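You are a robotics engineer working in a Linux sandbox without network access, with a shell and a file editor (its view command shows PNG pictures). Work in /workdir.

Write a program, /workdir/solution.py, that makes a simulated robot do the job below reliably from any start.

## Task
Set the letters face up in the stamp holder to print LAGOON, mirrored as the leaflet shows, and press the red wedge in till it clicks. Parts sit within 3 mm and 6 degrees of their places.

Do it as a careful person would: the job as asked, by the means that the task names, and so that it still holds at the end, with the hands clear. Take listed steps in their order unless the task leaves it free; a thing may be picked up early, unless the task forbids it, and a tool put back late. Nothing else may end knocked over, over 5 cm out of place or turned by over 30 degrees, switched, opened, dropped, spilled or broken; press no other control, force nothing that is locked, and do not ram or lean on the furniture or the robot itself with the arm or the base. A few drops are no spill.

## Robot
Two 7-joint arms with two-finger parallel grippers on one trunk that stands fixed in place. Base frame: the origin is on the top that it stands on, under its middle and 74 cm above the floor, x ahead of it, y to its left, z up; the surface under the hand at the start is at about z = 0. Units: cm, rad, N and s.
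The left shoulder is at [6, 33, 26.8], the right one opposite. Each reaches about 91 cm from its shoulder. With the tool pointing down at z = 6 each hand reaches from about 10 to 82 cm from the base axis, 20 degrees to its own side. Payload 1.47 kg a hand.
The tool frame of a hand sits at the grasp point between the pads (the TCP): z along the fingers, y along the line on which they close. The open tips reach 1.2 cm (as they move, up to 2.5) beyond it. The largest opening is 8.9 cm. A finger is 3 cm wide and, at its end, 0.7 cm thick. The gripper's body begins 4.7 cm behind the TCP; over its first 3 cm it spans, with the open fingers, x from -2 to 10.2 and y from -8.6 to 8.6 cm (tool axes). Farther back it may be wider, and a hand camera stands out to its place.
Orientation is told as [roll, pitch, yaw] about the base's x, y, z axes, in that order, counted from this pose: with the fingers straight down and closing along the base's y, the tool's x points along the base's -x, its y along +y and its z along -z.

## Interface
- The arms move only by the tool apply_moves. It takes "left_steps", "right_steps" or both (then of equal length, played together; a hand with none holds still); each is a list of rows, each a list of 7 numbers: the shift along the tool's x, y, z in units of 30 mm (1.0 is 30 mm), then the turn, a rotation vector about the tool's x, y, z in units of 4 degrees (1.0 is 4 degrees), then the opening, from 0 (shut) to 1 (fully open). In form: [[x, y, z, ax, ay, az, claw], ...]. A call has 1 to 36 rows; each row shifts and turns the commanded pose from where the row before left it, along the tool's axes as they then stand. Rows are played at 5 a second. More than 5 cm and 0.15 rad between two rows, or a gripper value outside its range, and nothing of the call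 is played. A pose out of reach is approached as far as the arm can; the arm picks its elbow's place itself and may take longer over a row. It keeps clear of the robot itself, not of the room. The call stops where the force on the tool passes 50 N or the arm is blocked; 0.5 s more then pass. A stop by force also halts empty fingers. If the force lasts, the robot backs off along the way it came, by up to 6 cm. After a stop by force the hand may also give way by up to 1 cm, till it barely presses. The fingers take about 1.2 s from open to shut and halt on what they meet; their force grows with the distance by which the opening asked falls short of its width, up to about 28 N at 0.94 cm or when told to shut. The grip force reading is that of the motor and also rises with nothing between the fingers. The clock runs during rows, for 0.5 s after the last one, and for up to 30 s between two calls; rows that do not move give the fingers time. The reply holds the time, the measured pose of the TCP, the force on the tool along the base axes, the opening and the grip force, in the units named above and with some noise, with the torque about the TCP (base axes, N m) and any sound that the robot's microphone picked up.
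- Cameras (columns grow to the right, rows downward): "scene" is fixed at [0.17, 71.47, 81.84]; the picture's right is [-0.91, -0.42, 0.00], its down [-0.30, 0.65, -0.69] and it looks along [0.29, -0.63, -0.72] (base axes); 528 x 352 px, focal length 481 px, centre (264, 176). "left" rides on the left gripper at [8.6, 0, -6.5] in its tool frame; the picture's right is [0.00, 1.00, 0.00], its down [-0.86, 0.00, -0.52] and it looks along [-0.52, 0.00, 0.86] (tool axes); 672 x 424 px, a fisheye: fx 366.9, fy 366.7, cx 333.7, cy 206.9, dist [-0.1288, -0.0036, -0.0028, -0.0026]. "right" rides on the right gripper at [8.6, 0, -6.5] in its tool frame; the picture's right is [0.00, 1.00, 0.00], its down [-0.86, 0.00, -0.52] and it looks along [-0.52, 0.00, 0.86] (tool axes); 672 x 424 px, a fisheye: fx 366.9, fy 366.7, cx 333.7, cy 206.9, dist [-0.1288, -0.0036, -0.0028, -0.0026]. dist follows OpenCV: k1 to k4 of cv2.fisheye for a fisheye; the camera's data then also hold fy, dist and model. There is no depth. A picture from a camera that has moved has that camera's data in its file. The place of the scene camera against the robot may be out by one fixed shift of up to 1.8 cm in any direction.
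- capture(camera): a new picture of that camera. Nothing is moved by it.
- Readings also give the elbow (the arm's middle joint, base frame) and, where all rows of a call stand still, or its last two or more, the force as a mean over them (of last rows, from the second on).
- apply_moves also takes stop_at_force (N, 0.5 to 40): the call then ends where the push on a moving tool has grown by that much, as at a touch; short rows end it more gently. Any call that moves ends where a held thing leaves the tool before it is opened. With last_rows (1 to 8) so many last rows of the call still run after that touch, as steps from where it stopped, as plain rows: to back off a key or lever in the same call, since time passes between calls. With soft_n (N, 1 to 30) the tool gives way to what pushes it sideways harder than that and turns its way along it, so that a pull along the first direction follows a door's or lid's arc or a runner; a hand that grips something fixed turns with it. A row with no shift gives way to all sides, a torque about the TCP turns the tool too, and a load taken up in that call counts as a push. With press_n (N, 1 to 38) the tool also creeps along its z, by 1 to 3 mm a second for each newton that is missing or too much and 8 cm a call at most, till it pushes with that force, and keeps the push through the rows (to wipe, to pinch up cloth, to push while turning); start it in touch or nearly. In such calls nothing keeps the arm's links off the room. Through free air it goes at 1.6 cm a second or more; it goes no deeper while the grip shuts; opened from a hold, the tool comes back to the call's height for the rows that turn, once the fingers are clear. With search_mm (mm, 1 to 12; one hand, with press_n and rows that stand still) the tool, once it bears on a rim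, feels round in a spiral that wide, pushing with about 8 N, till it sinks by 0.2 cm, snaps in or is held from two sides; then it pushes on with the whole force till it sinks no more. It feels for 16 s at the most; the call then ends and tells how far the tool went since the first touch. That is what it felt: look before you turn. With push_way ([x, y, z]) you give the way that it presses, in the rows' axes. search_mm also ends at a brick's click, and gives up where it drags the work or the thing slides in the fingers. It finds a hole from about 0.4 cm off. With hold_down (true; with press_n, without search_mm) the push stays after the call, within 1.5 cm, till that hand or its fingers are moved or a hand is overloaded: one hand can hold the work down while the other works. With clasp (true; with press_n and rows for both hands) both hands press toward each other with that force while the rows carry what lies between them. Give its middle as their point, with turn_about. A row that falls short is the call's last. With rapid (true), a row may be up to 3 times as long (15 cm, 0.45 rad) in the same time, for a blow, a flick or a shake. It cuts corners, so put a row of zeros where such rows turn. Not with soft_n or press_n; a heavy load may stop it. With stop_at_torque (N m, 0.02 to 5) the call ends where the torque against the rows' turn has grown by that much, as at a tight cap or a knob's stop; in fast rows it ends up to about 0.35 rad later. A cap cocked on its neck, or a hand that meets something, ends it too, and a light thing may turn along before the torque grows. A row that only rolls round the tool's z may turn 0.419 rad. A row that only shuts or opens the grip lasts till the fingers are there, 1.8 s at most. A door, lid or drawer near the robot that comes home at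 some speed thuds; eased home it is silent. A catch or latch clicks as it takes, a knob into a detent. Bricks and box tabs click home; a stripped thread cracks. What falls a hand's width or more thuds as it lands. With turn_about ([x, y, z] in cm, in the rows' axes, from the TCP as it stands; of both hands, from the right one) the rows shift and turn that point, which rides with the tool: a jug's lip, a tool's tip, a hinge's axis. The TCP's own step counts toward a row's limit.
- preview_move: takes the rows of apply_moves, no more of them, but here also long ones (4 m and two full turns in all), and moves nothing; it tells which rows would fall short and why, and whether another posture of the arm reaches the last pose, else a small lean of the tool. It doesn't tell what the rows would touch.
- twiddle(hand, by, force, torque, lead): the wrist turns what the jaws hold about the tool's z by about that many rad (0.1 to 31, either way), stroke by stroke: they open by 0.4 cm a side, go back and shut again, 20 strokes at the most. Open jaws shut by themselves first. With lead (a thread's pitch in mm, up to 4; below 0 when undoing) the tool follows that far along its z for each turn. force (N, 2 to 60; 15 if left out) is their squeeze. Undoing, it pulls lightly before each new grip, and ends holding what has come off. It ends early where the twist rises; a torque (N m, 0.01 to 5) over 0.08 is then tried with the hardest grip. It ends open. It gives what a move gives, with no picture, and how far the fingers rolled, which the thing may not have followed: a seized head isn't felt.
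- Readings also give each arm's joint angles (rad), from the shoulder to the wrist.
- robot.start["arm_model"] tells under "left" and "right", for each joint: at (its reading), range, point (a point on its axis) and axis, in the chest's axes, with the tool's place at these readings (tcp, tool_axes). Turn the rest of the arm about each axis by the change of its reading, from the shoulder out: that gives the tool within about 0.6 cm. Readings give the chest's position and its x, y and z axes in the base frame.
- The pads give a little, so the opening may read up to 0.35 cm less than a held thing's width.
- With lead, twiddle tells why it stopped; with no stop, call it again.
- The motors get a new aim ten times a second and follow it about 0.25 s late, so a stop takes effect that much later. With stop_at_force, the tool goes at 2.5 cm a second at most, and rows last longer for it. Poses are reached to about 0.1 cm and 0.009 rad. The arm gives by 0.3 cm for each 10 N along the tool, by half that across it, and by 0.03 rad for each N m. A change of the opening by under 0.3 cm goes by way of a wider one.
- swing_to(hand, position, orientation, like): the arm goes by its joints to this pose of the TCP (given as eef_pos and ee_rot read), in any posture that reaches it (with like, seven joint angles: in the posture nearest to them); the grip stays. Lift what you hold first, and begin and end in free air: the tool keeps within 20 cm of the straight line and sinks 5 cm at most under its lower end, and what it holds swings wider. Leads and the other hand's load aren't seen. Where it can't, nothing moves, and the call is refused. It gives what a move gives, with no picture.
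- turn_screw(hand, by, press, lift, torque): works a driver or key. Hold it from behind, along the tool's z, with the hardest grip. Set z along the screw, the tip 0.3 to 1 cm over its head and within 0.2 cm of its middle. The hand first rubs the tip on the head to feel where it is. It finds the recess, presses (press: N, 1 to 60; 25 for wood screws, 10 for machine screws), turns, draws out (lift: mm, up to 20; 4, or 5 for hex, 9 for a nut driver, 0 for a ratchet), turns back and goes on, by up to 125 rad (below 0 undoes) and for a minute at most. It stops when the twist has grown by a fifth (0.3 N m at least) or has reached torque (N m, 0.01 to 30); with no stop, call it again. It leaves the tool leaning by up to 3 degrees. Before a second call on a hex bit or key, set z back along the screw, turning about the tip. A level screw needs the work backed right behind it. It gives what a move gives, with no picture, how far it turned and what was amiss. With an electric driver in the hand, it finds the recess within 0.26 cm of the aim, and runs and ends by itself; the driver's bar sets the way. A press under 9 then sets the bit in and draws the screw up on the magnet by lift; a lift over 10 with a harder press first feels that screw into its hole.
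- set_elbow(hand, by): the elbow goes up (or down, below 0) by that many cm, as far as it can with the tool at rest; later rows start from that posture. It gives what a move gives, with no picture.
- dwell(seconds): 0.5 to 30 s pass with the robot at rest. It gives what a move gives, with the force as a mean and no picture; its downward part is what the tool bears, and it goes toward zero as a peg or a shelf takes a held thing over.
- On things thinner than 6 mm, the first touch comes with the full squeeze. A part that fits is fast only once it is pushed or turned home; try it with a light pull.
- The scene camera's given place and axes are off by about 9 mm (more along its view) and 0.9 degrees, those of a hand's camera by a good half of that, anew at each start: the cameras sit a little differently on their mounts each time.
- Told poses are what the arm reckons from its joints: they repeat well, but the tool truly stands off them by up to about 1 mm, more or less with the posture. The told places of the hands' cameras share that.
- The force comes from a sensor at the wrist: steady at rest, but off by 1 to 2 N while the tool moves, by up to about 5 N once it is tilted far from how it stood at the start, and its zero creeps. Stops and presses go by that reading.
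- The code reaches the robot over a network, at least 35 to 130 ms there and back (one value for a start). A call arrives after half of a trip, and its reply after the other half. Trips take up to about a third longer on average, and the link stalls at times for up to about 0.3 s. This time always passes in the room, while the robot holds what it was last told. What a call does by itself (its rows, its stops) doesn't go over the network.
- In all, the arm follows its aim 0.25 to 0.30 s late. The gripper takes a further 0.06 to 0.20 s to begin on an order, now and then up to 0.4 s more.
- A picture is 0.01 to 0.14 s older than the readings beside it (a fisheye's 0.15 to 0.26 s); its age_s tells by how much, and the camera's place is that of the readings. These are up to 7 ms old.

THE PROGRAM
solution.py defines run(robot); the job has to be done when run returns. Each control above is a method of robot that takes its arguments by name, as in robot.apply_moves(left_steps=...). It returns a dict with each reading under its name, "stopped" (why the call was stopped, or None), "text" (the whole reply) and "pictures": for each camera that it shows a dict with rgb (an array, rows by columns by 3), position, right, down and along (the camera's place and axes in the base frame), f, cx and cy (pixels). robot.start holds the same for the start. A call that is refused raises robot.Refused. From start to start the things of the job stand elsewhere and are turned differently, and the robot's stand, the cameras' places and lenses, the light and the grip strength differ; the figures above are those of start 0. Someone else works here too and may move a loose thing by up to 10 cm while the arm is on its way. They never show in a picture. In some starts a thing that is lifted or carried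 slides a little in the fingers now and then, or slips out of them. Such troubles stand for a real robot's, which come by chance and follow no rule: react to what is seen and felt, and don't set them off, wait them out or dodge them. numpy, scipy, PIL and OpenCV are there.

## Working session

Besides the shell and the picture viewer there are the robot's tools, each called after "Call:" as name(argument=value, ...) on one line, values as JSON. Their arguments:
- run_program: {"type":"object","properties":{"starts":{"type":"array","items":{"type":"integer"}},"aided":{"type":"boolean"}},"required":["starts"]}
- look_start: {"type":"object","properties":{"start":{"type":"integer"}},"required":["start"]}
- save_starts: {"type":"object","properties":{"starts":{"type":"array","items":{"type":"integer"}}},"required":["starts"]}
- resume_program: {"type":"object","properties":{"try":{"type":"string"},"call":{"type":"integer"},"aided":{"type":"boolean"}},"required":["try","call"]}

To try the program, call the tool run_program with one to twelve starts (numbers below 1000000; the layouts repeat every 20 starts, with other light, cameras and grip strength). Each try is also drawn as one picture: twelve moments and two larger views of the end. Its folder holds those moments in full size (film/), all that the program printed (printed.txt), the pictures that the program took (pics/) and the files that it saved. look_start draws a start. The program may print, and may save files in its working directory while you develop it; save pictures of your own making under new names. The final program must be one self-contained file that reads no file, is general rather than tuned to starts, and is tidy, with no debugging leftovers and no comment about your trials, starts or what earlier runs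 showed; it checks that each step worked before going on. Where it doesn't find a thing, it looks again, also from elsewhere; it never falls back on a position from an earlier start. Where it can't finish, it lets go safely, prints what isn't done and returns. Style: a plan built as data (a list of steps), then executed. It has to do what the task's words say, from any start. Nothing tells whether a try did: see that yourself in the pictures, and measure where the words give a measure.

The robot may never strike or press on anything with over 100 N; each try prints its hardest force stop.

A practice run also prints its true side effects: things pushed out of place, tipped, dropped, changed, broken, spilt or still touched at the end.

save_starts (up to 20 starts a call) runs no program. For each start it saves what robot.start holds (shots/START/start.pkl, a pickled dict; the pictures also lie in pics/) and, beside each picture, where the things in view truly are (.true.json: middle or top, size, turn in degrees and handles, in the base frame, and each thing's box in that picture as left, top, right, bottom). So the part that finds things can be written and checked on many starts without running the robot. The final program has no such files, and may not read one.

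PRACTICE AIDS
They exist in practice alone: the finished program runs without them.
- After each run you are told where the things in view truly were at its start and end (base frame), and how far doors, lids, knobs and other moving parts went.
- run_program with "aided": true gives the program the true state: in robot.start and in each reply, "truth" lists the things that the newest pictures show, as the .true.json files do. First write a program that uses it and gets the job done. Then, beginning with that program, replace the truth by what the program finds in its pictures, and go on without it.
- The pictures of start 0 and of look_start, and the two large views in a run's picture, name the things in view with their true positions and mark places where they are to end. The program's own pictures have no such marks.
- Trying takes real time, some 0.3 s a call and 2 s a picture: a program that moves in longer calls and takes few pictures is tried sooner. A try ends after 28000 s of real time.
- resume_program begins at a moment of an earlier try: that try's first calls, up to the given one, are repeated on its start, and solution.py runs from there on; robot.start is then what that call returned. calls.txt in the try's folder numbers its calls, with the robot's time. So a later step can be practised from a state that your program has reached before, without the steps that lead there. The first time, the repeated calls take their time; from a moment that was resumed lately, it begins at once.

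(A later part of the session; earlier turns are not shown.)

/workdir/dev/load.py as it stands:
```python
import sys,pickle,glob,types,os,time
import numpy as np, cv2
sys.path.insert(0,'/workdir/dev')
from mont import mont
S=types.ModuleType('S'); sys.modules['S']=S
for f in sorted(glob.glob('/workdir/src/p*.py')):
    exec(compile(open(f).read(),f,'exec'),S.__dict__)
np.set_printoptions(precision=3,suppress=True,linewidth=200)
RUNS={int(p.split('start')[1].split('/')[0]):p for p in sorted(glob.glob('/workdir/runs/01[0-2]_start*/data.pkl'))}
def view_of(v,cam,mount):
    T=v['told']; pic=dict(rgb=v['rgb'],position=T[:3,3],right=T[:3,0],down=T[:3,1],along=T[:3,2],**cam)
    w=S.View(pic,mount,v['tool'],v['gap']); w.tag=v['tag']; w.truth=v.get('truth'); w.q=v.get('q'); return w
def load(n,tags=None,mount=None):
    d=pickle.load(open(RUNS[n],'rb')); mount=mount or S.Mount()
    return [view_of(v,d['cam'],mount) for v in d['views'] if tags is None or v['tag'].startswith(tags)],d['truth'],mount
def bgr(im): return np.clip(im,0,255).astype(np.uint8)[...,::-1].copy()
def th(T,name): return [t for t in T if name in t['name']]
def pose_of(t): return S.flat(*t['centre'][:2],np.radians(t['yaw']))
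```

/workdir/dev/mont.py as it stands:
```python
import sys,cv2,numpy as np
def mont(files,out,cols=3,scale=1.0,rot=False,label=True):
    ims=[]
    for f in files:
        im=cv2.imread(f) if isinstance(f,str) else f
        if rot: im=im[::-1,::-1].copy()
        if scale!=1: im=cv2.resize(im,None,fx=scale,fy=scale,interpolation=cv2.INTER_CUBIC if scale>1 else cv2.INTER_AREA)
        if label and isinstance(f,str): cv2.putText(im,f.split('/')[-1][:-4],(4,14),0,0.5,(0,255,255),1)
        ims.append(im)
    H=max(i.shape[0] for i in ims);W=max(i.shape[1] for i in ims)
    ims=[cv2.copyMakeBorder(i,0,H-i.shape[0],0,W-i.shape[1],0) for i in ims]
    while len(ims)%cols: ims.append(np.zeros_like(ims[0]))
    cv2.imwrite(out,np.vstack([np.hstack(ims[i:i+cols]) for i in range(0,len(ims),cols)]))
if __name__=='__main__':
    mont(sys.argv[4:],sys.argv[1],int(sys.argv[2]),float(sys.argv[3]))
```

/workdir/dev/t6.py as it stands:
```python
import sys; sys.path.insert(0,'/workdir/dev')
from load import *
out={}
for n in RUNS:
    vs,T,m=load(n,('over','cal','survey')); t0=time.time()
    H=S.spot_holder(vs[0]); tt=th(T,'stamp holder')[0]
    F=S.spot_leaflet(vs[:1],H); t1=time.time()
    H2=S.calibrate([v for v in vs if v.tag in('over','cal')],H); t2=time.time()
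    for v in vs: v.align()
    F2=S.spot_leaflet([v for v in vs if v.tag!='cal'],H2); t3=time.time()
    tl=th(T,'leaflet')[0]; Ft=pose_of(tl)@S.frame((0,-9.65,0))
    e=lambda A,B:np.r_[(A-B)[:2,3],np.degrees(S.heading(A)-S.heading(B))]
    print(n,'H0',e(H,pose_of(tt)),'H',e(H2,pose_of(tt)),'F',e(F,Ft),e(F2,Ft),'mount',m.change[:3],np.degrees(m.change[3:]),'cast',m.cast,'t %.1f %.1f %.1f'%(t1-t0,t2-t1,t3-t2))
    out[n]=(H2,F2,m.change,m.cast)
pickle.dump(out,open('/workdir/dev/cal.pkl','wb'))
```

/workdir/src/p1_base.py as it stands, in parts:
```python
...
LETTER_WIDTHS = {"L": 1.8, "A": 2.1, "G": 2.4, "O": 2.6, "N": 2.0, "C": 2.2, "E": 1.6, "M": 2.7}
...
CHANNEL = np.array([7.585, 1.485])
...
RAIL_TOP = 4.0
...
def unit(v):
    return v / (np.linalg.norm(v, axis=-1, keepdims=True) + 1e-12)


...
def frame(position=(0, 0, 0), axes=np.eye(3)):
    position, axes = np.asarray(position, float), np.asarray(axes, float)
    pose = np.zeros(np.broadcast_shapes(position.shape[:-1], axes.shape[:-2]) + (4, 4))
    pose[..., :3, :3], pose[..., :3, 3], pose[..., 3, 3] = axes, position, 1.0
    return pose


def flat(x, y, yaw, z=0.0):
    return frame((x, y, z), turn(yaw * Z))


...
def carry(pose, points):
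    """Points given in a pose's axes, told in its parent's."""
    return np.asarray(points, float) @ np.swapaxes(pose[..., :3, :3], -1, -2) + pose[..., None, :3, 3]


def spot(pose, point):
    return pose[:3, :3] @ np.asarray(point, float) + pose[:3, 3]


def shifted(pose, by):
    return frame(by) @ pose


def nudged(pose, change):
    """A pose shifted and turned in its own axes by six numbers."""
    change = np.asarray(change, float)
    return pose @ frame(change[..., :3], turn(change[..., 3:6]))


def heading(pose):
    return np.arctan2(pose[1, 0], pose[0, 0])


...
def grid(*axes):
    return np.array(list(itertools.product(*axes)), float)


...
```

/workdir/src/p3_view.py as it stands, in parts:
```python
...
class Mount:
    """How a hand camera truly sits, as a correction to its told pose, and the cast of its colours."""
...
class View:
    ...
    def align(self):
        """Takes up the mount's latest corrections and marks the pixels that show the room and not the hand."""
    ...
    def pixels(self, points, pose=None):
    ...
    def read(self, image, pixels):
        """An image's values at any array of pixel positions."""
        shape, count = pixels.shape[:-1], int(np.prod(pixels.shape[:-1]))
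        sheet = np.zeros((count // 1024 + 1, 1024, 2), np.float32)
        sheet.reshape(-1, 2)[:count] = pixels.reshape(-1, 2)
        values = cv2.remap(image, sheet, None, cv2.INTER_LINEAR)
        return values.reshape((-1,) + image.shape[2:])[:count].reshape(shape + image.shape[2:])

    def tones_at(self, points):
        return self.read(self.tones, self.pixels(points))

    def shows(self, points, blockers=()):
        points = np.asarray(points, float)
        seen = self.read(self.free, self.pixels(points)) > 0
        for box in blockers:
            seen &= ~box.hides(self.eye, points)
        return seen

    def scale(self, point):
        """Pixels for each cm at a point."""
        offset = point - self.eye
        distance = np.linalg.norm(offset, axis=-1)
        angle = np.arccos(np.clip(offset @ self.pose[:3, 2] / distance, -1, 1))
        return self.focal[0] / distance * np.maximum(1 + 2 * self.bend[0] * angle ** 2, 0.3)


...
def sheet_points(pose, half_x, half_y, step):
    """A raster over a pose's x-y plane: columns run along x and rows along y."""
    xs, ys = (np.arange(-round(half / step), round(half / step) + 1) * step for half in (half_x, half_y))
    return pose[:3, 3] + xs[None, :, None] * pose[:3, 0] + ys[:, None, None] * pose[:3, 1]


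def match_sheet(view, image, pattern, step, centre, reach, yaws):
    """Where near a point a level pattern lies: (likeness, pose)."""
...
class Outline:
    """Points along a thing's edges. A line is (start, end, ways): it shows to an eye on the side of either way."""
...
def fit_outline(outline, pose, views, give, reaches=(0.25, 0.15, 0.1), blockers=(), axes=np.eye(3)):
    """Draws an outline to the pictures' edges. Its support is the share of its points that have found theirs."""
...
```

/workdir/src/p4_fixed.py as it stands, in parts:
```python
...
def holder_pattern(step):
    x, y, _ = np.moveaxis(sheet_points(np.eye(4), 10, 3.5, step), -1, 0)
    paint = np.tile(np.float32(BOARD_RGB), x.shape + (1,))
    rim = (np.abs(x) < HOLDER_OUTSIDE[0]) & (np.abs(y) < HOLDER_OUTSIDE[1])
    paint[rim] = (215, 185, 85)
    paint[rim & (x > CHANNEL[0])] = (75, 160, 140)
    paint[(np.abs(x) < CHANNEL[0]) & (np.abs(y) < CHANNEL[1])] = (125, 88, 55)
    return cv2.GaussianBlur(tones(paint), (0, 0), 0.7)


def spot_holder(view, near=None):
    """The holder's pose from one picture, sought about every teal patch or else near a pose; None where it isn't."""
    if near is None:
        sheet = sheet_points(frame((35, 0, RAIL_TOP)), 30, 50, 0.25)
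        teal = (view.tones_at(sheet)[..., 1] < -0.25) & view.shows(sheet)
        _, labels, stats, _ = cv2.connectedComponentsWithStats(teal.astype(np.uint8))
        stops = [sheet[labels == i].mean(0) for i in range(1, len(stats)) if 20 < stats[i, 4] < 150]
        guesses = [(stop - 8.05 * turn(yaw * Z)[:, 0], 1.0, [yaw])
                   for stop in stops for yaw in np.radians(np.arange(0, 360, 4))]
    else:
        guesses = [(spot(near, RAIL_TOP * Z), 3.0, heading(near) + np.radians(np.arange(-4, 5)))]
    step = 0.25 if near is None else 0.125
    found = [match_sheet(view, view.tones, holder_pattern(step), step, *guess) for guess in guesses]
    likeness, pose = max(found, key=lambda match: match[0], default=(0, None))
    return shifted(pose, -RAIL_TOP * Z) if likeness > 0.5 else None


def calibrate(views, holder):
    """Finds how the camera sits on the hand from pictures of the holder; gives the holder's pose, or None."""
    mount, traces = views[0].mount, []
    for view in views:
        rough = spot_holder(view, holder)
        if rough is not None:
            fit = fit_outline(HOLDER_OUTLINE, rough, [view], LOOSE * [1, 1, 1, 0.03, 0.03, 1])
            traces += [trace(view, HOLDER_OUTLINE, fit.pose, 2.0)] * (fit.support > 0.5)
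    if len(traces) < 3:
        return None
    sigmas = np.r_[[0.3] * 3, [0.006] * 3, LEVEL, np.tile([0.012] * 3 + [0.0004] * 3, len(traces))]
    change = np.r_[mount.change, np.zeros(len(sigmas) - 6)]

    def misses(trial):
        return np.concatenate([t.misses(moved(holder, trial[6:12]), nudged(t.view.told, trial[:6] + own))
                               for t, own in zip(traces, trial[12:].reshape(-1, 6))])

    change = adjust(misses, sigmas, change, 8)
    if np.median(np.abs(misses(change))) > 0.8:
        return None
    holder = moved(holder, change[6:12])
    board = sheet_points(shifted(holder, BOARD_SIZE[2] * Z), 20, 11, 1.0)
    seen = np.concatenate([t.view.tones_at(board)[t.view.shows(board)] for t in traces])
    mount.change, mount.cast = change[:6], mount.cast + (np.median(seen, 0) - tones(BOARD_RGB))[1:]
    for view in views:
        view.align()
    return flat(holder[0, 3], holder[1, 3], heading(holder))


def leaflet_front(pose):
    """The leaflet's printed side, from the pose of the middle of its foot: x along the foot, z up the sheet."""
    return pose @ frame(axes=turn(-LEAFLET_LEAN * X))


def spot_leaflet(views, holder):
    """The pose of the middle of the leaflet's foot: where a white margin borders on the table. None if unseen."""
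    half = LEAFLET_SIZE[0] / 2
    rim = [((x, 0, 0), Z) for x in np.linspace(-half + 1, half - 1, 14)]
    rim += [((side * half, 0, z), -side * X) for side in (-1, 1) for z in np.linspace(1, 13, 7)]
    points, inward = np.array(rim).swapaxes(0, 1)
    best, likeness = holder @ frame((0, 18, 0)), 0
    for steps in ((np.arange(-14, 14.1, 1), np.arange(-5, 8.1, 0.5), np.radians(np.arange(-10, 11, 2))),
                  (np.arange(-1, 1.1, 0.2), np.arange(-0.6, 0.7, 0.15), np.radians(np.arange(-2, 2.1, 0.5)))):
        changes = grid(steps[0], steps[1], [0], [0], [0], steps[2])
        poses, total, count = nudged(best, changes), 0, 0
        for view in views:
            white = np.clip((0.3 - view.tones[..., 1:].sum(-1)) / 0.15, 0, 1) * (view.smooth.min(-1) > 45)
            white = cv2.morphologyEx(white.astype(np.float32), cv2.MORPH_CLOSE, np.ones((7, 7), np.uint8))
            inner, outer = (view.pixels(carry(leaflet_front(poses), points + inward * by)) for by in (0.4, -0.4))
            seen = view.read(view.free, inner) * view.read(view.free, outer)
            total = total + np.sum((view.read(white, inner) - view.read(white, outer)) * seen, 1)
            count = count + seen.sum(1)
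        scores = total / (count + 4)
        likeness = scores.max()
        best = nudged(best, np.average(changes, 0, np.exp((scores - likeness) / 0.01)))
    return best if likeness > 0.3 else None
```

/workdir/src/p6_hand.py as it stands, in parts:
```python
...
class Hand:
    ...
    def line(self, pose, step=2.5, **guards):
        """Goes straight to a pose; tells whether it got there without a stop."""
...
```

View /workdir/m.png

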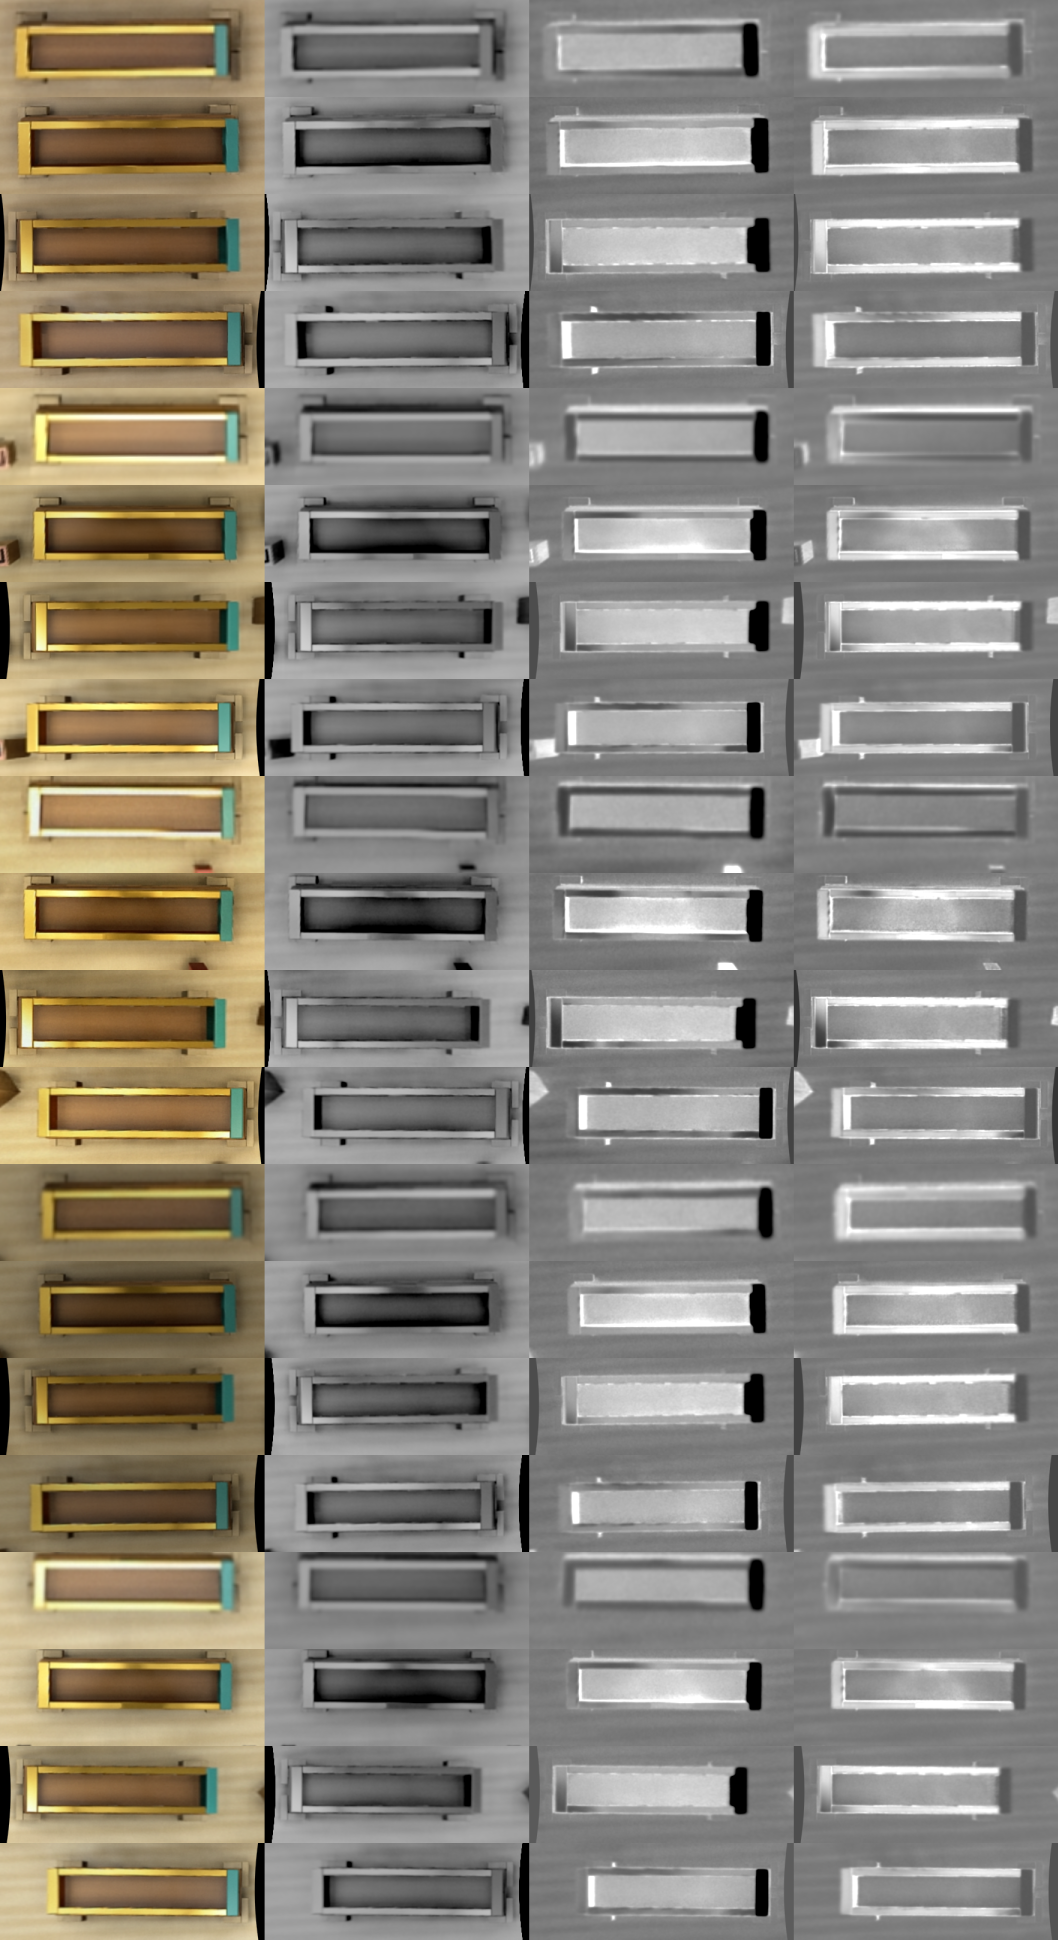

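```bash
cd /workdir && python3 - <<'E'
s=open('src/p4_fixed.py').read()
s=s.replace('''    paint[rim] = (215, 185, 85)
    paint[rim & (x > CHANNEL[0])] = (75, 160, 140)
    paint[(np.abs(x) < CHANNEL[0]) & (np.abs(y) < CHANNEL[1])] = (125, 88, 55)
''','''    paint[rim] = (205, 185, 85)
    paint[rim & (x > CHANNEL[0])] = (75, 145, 125)
    paint[(np.abs(x) < CHANNEL[0]) & (np.abs(y) < CHANNEL[1])] = (115, 80, 50)
''')
a=s.index('        guesses = [(spot(near'); b=s.index('def calibrate')
s=s[:a]+'''        guesses = [(spot(near, (RAIL_TOP + rise) * Z), 3.5, heading(near) + np.radians(np.arange(-4, 5)))
                   for rise in (-1, -0.5, 0, 0.5, 1)]
    step, stress = 0.25 if near is None else 0.125, np.float32([1, 2, 0])
    image, pattern = view.tones * stress, holder_pattern(step) * stress
    found = [match_sheet(view, image, pattern, step, *guess) for guess in guesses]
    likeness, pose = max(found, key=lambda match: match[0], default=(0, None))
    return shifted(pose, -RAIL_TOP * Z) if likeness > 0.5 else None


'''+s[b:]
s=s.replace('''    mount, traces = views[0].mount, []
''','''    mount, traces = views[0].mount, []
''')
open('src/p4_fixed.py','w').write(s)
E
sed -i 's/    return shifted(pose, -RAIL_TOP \* Z) if likeness/    print("lk %.2f"%likeness,end=" ")\n&/; s/            traces += \[trace(view, HOLDER/            print("sup %.2f"%fit.support,end=" ")\n&/' src/p4_fixed.py; python3 dev/t6.py
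```

```text
lk 0.67 lk 0.70 sup 0.99 lk 0.78 sup 0.97 lk 0.73 sup 0.71 lk 0.61 sup 0.97 lk 0.74 sup 0.87 lk 0.67 sup 0.97 1 H0 [ 0.358  0.651 -2.   ] H [ 0.163  0.193 -0.523] F [ 9.17  -0.604 -0.852] [ 0.425  0.025 -0.458] mount [0.048 0.019 1.318] [ 0.168 -0.511 -0.113] cast [ 0.048 -0.071] t 0.3 1.6 0.6
lk 0.71 lk 0.74 sup 0.94 lk 0.82 sup 0.95 lk 0.75 sup 0.88 lk 0.72 sup 0.98 lk 0.77 sup 0.96 lk 0.66 sup 0.98 11 H0 [-0.331 -0.848  2.   ] H [-0.16  -0.069 -0.02 ] F [0.367 5.738 0.363] [ 0.165 -0.352  0.438] mount [0.202 0.238 0.017] [0.083 0.718 0.098] cast [ 0.064 -0.019] t 0.3 1.5 0.5
lk 0.53 lk 0.55 sup 0.53 lk 0.20 lk 0.27 lk 0.07 lk 0.19 lk 0.14 Traceback (most recent call last):
  File "/workdir/dev/t6.py", line 10, in <module>
    F2=S.spot_leaflet([v for v in vs if v.tag!='cal'],H2); t3=time.time()
  File "/workdir/src/p4_fixed.py", line 94, in spot_leaflet
    best, likeness = holder @ frame((0, 18, 0)), 0
                     ~~~~~~~^~~~~~~~~~~~~~~~~~~
ValueError: matmul: Input operand 0 does not have enough dimensions (has 0, gufunc core with signature (n?,k),(k,m?)->(n?,m?) requires 1)
```

```bash
cd /workdir && python3 - <<'E'
import sys; sys.path.insert(0,'/workdir/dev')
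from load import *
for n in RUNS:
    vs,T,m=load(n,('over',)); v=vs[0]; H=pose_of(th(T,'stamp holder')[0])
    sheet=S.sheet_points(S.frame((35,0,4)),30,50,.25); t=v.tones_at(sheet)[...,1]
    teal=(t<-0.15)&v.shows(sheet)
    _,labels,stats,_=cv2.connectedComponentsWithStats(teal.astype(np.uint8))
    out=[]
    for st in ([1,2,0],[1,3,0],[0.5,2,0],[0,1,0]):
        st=np.float32(st)
        out.append(max(S.match_sheet(v,v.tones*st,S.holder_pattern(.25)*st,.25,S.spot(H,(0,0,4+dz)),2,np.radians(np.arange(-96,-84,2)))[0] for dz in (0,)))
    print(n,np.round(out,2),[(sheet[labels==i].mean(0)[:2].round().tolist(),int(stats[i,4])) for i in range(1,len(stats)) if stats[i,4]>10])
E
```

```text
1 [0.68 0.76 0.81 0.9 ] [([53.0, -14.0], 80), ([32.0, -9.0], 70)]
11 [0.73 0.79 0.82 0.87] [([31.0, -31.0], 67), ([50.0, -18.0], 69)]
13 [0.49 0.59 0.64 0.75] [([55.0, -26.0], 78), ([37.0, -15.0], 63), ([55.0, -5.0], 77)]
14 [0.68 0.77 0.82 0.91] [([64.0, -33.0], 51), ([44.0, -26.0], 68), ([26.0, -16.0], 75), ([64.0, -16.0], 45), ([44.0, -5.0], 72), ([64.0, 1.0], 33)]
17 [0.75 0.81 0.84 0.9 ] [([27.0, -26.0], 68), ([46.0, -11.0], 69)]
18 [0.67 0.74 0.78 0.86] [([56.0, -27.0], 77), ([37.0, -16.0], 60), ([56.0, -6.0], 82)]
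19 [0.66 0.73 0.77 0.84] [([49.0, -30.0], 20), ([32.0, -20.0], 61), ([51.0, -10.0], 71)]
3 [0.73 0.79 0.81 0.87] [([31.0, -30.0], 73), ([50.0, -21.0], 70)]
5 [0.57 0.67 0.72 0.82] [([36.0, -20.0], 68), ([54.0, -12.0], 78)]
6 [0.58 0.67 0.73 0.83] [([49.0, -26.0], 66), ([31.0, -20.0], 59), ([49.0, -5.0], 62)]
7 [0.61 0.69 0.73 0.81] [([57.0, -28.0], 66), ([37.0, -20.0], 60), ([57.0, -8.0], 72)]
8 [0.78 0.82 0.84 0.88] [([49.0, -30.0], 19), ([32.0, -20.0], 74), ([51.0, -11.0], 65)]
```

```bash
cd /workdir && python3 - <<'E'
s=open('src/p4_fixed.py').read()
s=s.replace("np.float32([1, 2, 0])","np.float32([0.15, 1, 0])")
s=s.replace('''        teal = (view.tones_at(sheet)[..., 1] < -0.25) & view.shows(sheet)
''','''        redness, seen = view.tones_at(sheet)[..., 1], view.shows(sheet)
        teal = seen & (redness < np.median(redness[seen]) - 0.35)
''').replace("20 < stats[i, 4] < 150","15 < stats[i, 4] < 160")
open('src/p4_fixed.py','w').write(s)
E
python3 dev/t6.py
```

```text
lk 0.84 lk 0.87 sup 0.99 lk 0.84 sup 0.85 lk 0.77 sup 0.79 lk 0.75 sup 0.98 lk 0.83 sup 0.86 lk 0.76 sup 0.97 1 H0 [ 0.281  0.866 -2.   ] H [ 0.161  0.192 -0.591] F [ 9.185 -0.595 -0.982] [ 0.43   0.004 -0.509] mount [0.054 0.035 1.291] [ 0.212 -0.548 -0.065] cast [ 0.048 -0.071] t 0.3 1.4 0.5
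lk 0.82 lk 0.85 sup 0.95 lk 0.87 sup 0.83 lk 0.79 sup 0.88 lk 0.84 sup 0.98 lk 0.88 sup 0.96 lk 0.77 sup 0.91 11 H0 [-0.366 -0.658  2.   ] H [-0.16  -0.06   0.016] F [0.379 5.843 0.572] [ 0.174 -0.343  0.474] mount [0.202 0.238 0.021] [0.087 0.727 0.067] cast [ 0.064 -0.019] t 0.3 1.4 0.5
lk 0.68 lk 0.72 sup 0.99 lk 0.84 sup 0.99 lk 0.79 sup 0.79 lk 0.80 sup 0.90 lk 0.86 sup 0.96 lk 0.79 sup 0.95 13 H0 [ 0.335 -0.074 -2.   ] H [-0.13  -0.037 -0.19 ] F [ 0.523 -4.109  0.194] [ 0.213 -0.116  0.143] mount [ 0.066 -0.31  -0.348] [-0.036  0.275  0.181] cast [ 0.028 -0.028] t 0.4 1.4 0.5
lk 0.86 lk 0.88 sup 1.00 lk 0.86 sup 0.99 lk 0.73 sup 0.74 lk 0.70 sup 0.98 lk 0.84 sup 0.98 lk 0.78 sup 0.96 14 H0 [-1.152 -0.6    2.   ] H [-0.004 -0.164  0.072] F [ 5.567 -3.136 -1.433] [ 0.453  1.976 -0.447] mount [ 0.214  0.718 -0.203] [-0.542  0.36   0.098] cast [-0.009 -0.075] t 0.7 1.4 0.6
lk 0.85 lk 0.87 sup 0.97 lk 0.82 sup 0.66 lk 0.78 sup 0.69 lk 0.71 sup 0.97 lk 0.83 sup 0.83 lk 0.78 sup 0.80 17 H0 [-0.23  -0.616  2.   ] H [-0.062 -0.077  0.342] F [0.976 3.281 0.544] [0.283 0.009 0.792] mount [-0.04  -0.071  1.515] [ 0.211  0.232 -0.125] cast [ 0.048 -0.015] t 0.3 1.4 0.5
lk 0.83 lk 0.83 sup 1.00 lk 0.87 sup 0.99 lk 0.81 sup 0.81 lk 0.85 sup 0.98 lk 0.88 sup 0.74 lk 0.76 sup 0.98 18 H0 [ 0.356 -0.605 -2.   ] H [-0.142  0.025 -0.154] F [ 0.348 -4.945 -0.102] [ 0.161 -0.038 -0.041] mount [ 0.28   0.005 -1.008] [ 0.441  0.489 -0.333] cast [ 0.032 -0.034] t 0.4 1.4 0.5
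lk 0.79 lk 0.83 sup 0.95 lk 0.87 sup 0.88 lk 0.79 sup 0.80 lk 0.84 sup 0.98 lk 0.85 sup 0.92 lk 0.77 sup 0.95 19 H0 [ 0.134  0.401 -2.   ] H [ 0.175 -0.041 -0.044] F [ 0.313 -0.144 -0.239] [ 0.489 -0.351 -0.078] mount [-0.306  0.269 -0.232] [ 0.158 -0.031 -0.095] cast [ 0.068 -0.118] t 0.4 1.5 0.5
lk 0.84 lk 0.86 sup 1.00 lk 0.89 sup 0.98 lk 0.76 sup 0.71 lk 0.69 sup 0.97 lk 0.89 sup 0.99 lk 0.79 sup 0.98 Traceback (most recent call last):
  File "/workdir/dev/t6.py", line 13, in <module>
    print(n,'H0',e(H,pose_of(tt)),'H',e(H2,pose_of(tt)),'F',e(F,Ft),e(F2,Ft),'mount',m.change[:3],np.degrees(m.change[3:]),'cast',m.cast,'t %.1f %.1f %.1f'%(t1-t0,t2-t1,t3-t2))
                                                            ~^^^^^^
  File "/workdir/dev/t6.py", line 12, in <lambda>
    e=lambda A,B:np.r_[(A-B)[:2,3],np.degrees(S.heading(A)-S.heading(B))]
                        ~^~
TypeError: unsupported operand type(s) for -: 'NoneType' and 'float'
```

```bash
cd /workdir && sed -i '/print("lk/d; /print("sup/d' src/p4_fixed.py && cat > dev/t6.py <<'E'
import sys; sys.path.insert(0,'/workdir/dev')
from load import *
out={}; ims=[]
for n in RUNS:
    vs,T,m=load(n,('over','cal','survey')); t0=time.time()
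    H=S.spot_holder(vs[0]); tt=th(T,'stamp holder')[0]; t1=time.time()
    H2=S.calibrate([v for v in vs if v.tag in('over','cal')],H); t2=time.time()
    for v in vs: v.align()
    F2=S.spot_leaflet(vs,H2); t3=time.time()
    tl=th(T,'leaflet')[0]; Ft=pose_of(tl)@S.frame((0,-9.65,0))
    e=lambda A,B:np.r_[(A-B)[:2,3],np.degrees(S.heading(A)-S.heading(B))]
    print(n,'H',e(H2,pose_of(tt)),'F',e(F2,Ft),'mount',m.change[:3],np.degrees(m.change[3:]),'cast',m.cast,'t %.1f %.1f %.1f'%(t1-t0,t2-t1,t3-t2))
    out[n]=(H2,F2,m.change,m.cast)
    if n in (14,1,17):
      for v in vs[6:]:
        im=bgr(v.rgb); P=[(x,0,0) for x in np.linspace(-21,21,60)]+[(s*21,0,z) for s in (-1,1) for z in np.linspace(0,28,40)]
        for p in v.pixels(S.carry(S.leaflet_front(F2),P)): cv2.circle(im,tuple(np.int32(p)),1,(255,0,0),-1)
        P=[(x,s*13,1.2) for s in (-1,1) for x in np.linspace(-31,31,60)]+[(s*31,y,1.2) for s in (-1,1) for y in np.linspace(-13,13,30)]
        for p in v.pixels(S.carry(H2,P)): cv2.circle(im,tuple(np.int32(p+.5)),1,(0,0,255),-1)
        ims.append(im)
pickle.dump(out,open('/workdir/dev/cal.pkl','wb'))
mont(ims,'m.png',3,.9)
E
python3 dev/t6.py
```

```text
1 H [ 0.161  0.192 -0.591] F [ 0.532  0.003 -0.344] mount [0.054 0.035 1.291] [ 0.212 -0.548 -0.065] cast [ 0.048 -0.071] t 0.2 1.4 0.9
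11 H [-0.16  -0.06   0.016] F [ 0.171 -0.303  0.469] mount [0.202 0.238 0.021] [0.087 0.727 0.067] cast [ 0.064 -0.019] t 0.2 1.5 0.9
13 H [-0.13  -0.037 -0.19 ] F [ 0.214 -0.121  0.056] mount [ 0.066 -0.31  -0.348] [-0.036  0.275  0.181] cast [ 0.028 -0.028] t 0.3 1.4 0.9
14 H [-0.004 -0.164  0.072] F [ 0.483  3.741 -0.424] mount [ 0.214  0.718 -0.203] [-0.542  0.36   0.098] cast [-0.009 -0.075] t 0.6 1.4 0.9
17 H [-0.062 -0.077  0.342] F [ 0.284 -0.014  0.778] mount [-0.04  -0.071  1.515] [ 0.211  0.232 -0.125] cast [ 0.048 -0.015] t 0.2 1.4 0.9
18 H [-0.142  0.025 -0.154] F [ 0.161 -0.028 -0.01 ] mount [ 0.28   0.005 -1.008] [ 0.441  0.489 -0.333] cast [ 0.032 -0.034] t 0.3 1.5 0.9
19 H [ 0.175 -0.041 -0.044] F [ 0.486 -0.292 -0.033] mount [-0.306  0.269 -0.232] [ 0.158 -0.031 -0.095] cast [ 0.068 -0.118] t 0.3 1.4 0.9
3 H [-0.137  0.093  0.342] F [0.226 0.13  0.296] mount [ 0.238  0.906 -0.102] [-0.026  0.25   0.01 ] cast [ 0.036 -0.008] t 0.2 1.5 0.8
5 H [-0.161  0.008  0.231] F [ 0.308 -0.071 -0.128] mount [ 0.296  0.791 -0.991] [-0.218 -0.207  0.253] cast [ 0.005 -0.084] t 0.2 1.4 0.9
6 H [0.113 0.039 0.314] F [ 0.503  0.165 -0.073] mount [-0.496  0.205  0.477] [-1.027  0.502  0.28 ] cast [0.05  0.038] t 0.3 1.4 0.9
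7 H [ 0.022 -0.173  0.099] F [ 0.442 -0.16   0.5  ] mount [-0.023 -0.701 -1.148] [-0.449  0.491  0.228] cast [ 0.066 -0.016] t 0.3 1.4 0.9
8 H [-0.156 -0.03  -0.332] F [ 0.032 -0.145 -0.278] mount [ 0.559  0.015 -0.879] [ 0.081 -0.272 -0.18 ] cast [ 0.07  -0.071] t 0.3 1.4 0.8
```

View /workdir/m.png

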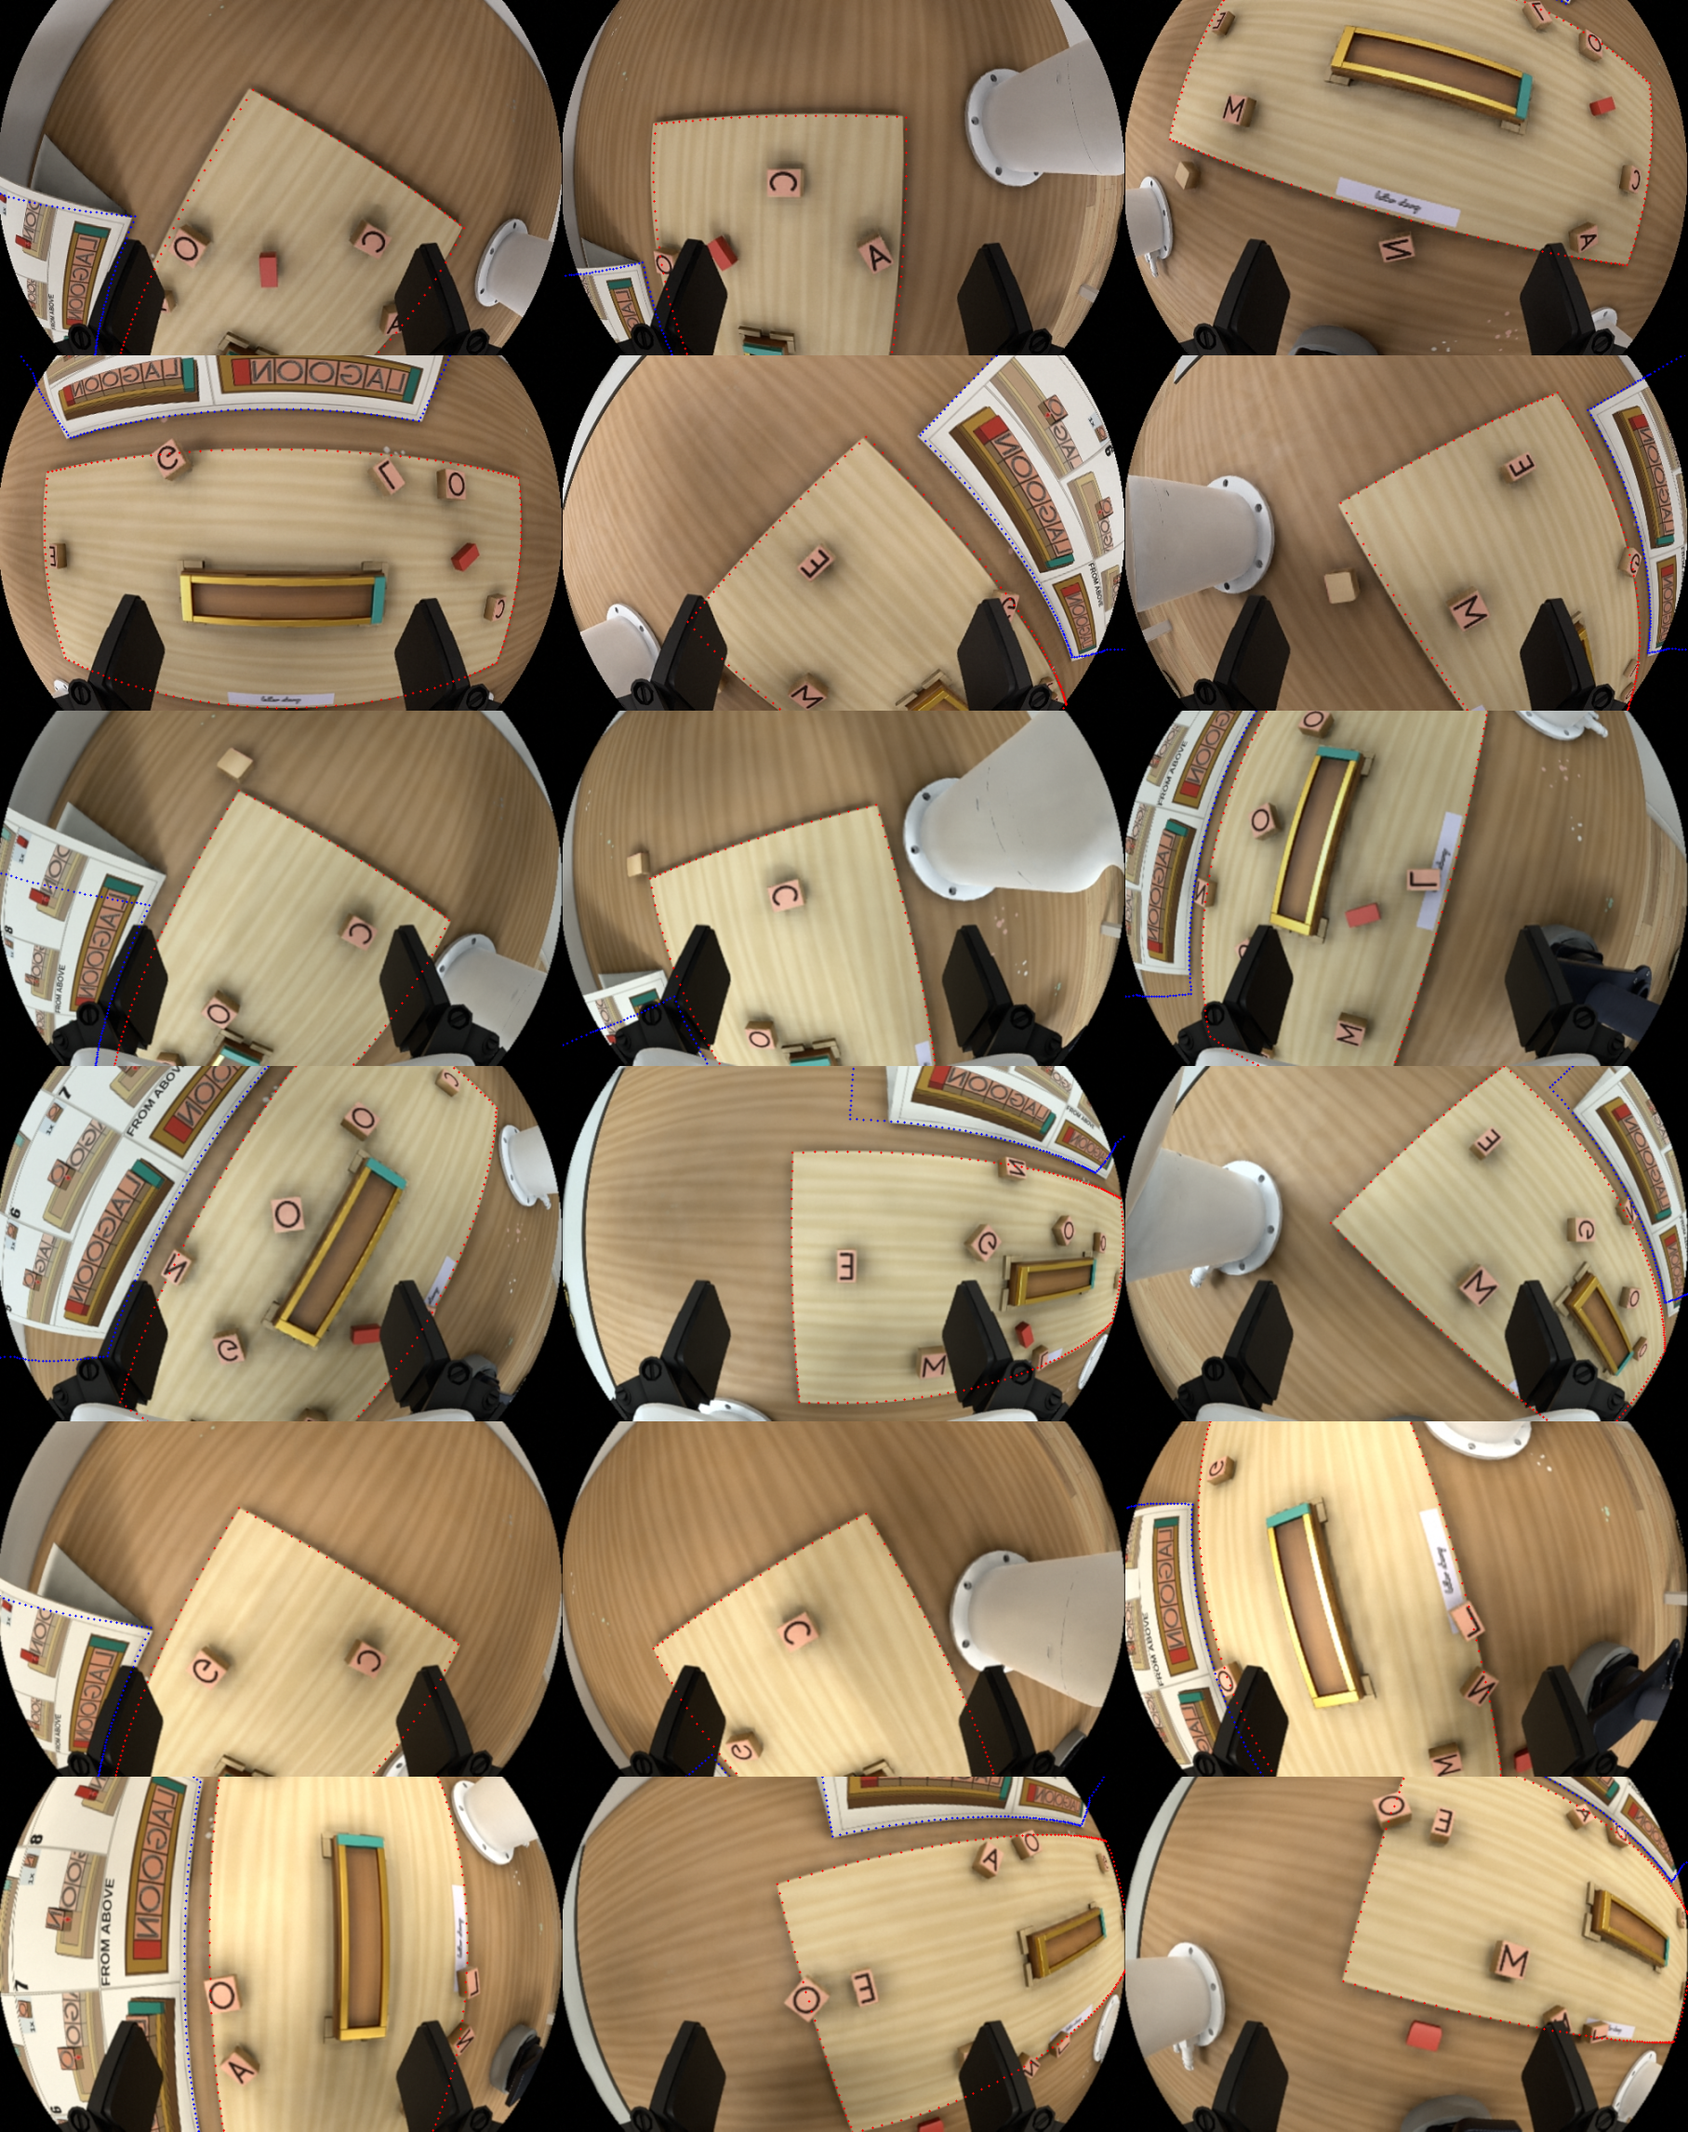

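```bash
cd /workdir && python3 - <<'E'
s=open('src/p4_fixed.py').read()
a=s.index('    for steps in ((np.arange(-14'); b=s.index('        poses, total, count')
s=s[:a]+'''    for along, ahead, degrees in (((12, 5), (6, 31), (10, 15)), ((14, 71), (0.3, 3), (1, 3)), ((0.6, 7), (0.5, 7), (1.5, 7))):
        xs, ys, yaws = (np.linspace(-reach, reach, count) for reach, count in (along, ahead, degrees))
        changes = grid(xs, ys, [0], [0], [0], np.radians(yaws))
'''+s[b:]
s=s.replace("        best = nudged(best, np.average(changes, 0, np.exp((scores - likeness) / 0.01)))","        best = nudged(best, np.average(changes, 0, np.exp((scores - likeness) / 0.01)) if along[0] < 1 else changes[scores.argmax()])")
s=s.replace("holder @ frame((0, 18, 0)), 0","holder @ frame((0, 19, 0)), 0")
open('src/p4_fixed.py','w').write(s)
E
python3 dev/t6.py | cut -c1-70
cat >> dev/load.py <<'E'
def loadc(n,tags=None):
    H,F,ch,cast=pickle.load(open('/workdir/dev/cal.pkl','rb'))[n]; m=S.Mount(); m.change=ch; m.cast=cast
    vs,T,m=load(n,tags,m); return vs,T,H,F
E
cat > dev/t8.py <<'E'
import sys; sys.path.insert(0,'/workdir/dev')
from load import *
X,Y,Z=np.eye(3)
def box(w,d,h):
    half=np.array([w,d,h])/2; E=[]
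    for k in range(3):
        i,j=(k+1)%3,(k+2)%3; I=np.eye(3)
        for a in (-1,1):
            for b in (-1,1):
                m=a*half[i]*I[i]+b*half[j]*I[j]; E.append((m-(half[k]-.15)*I[k],m+(half[k]-.15)*I[k],[a*I[i],b*I[j]]))
    return S.Outline(E,step=.25)
acc={}
for n in RUNS:
    vs,T,H,F=loadc(n)
    for v in vs:
        for t in v.truth:
            if 'block' not in t['name'] or t['tilt']: continue
            k=t['name'][7].upper(); c=np.array(t['centre']); c[2]=t['foot_top_z'][0]+1.2
            if v.scale(c)<15 or S.unit(v.eye-c)[2]<0.9: continue
            P=S.flat(c[0],c[1],np.radians(t['yaw']),c[2])
            if not v.shows(S.carry(P,S.CORNERS*1.6)).all(): continue
            f=S.fit_outline(box(S.LETTER_WIDTHS[k],2.8,2.4),P,[v],S.LEVEL,(.25,.15,.1))
            if f.support<.8: continue
            acc.setdefault(k,[]).append((v.scale(c),v.read(v.rgb,v.pixels(S.sheet_points(S.shifted(f.pose,1.27*Z),1.6,1.6,.01)))))
ims=[]; avg={}
for k,L in acc.items():
    print(k,len(L),max(l[0] for l in L)); L.sort(key=lambda l:-l[0])
    A=np.mean([l[1]/l[1].mean()*140 for l in L[:12]],0); avg[k]=A
    im=cv2.resize(bgr(A)[::-1],None,fx=1.5,fy=1.5)
    for g in np.arange(-1.5,1.6,.5):
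        p=int((g+1.6)*150); cv2.line(im,(p,0),(p,481),(255,0,0),1); cv2.line(im,(0,p),(481,p),(255,0,0),1)
    ims.append(im)
pickle.dump(avg,open('dev/glyphs.pkl','wb'))
mont(ims,'m.png',4,1)
E
python3 dev/t8.py
```

```text
1 H [ 0.161  0.192 -0.591] F [ 0.503 -0.001 -0.412] mount [0.054 0.035
11 H [-0.16  -0.06   0.016] F [ 0.166 -0.305  0.44 ] mount [0.202 0.23
13 H [-0.13  -0.037 -0.19 ] F [ 0.27  -0.102  0.043] mount [ 0.066 -0.
14 H [-0.004 -0.164  0.072] F [ 0.358 -0.161 -0.387] mount [ 0.214  0.
17 H [-0.062 -0.077  0.342] F [ 0.194 -0.008  0.706] mount [-0.04  -0.
18 H [-0.142  0.025 -0.154] F [ 0.154 -0.027 -0.022] mount [ 0.28   0.
19 H [ 0.175 -0.041 -0.044] F [ 0.562 -0.29  -0.057] mount [-0.306  0.
3 H [-0.137  0.093  0.342] F [0.279 0.128 0.307] mount [ 0.238  0.906 
5 H [-0.161  0.008  0.231] F [ 0.316 -0.086 -0.061] mount [ 0.296  0.7
6 H [0.113 0.039 0.314] F [ 0.539  0.163 -0.126] mount [-0.496  0.205 
7 H [ 0.022 -0.173  0.099] F [ 0.372 -0.191  0.443] mount [-0.023 -0.7
8 H [-0.156 -0.03  -0.332] F [ 0.094 -0.154 -0.266] mount [ 0.559  0.0
C 5 24.719385568845233
G 4 22.8895799864007
E 4 22.957258071419453
M 4 27.215976607574788
O 1 15.50027526013705
A 3 15.566892146559956
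N 1 22.66341020160532
L 2 21.790808539712067
```

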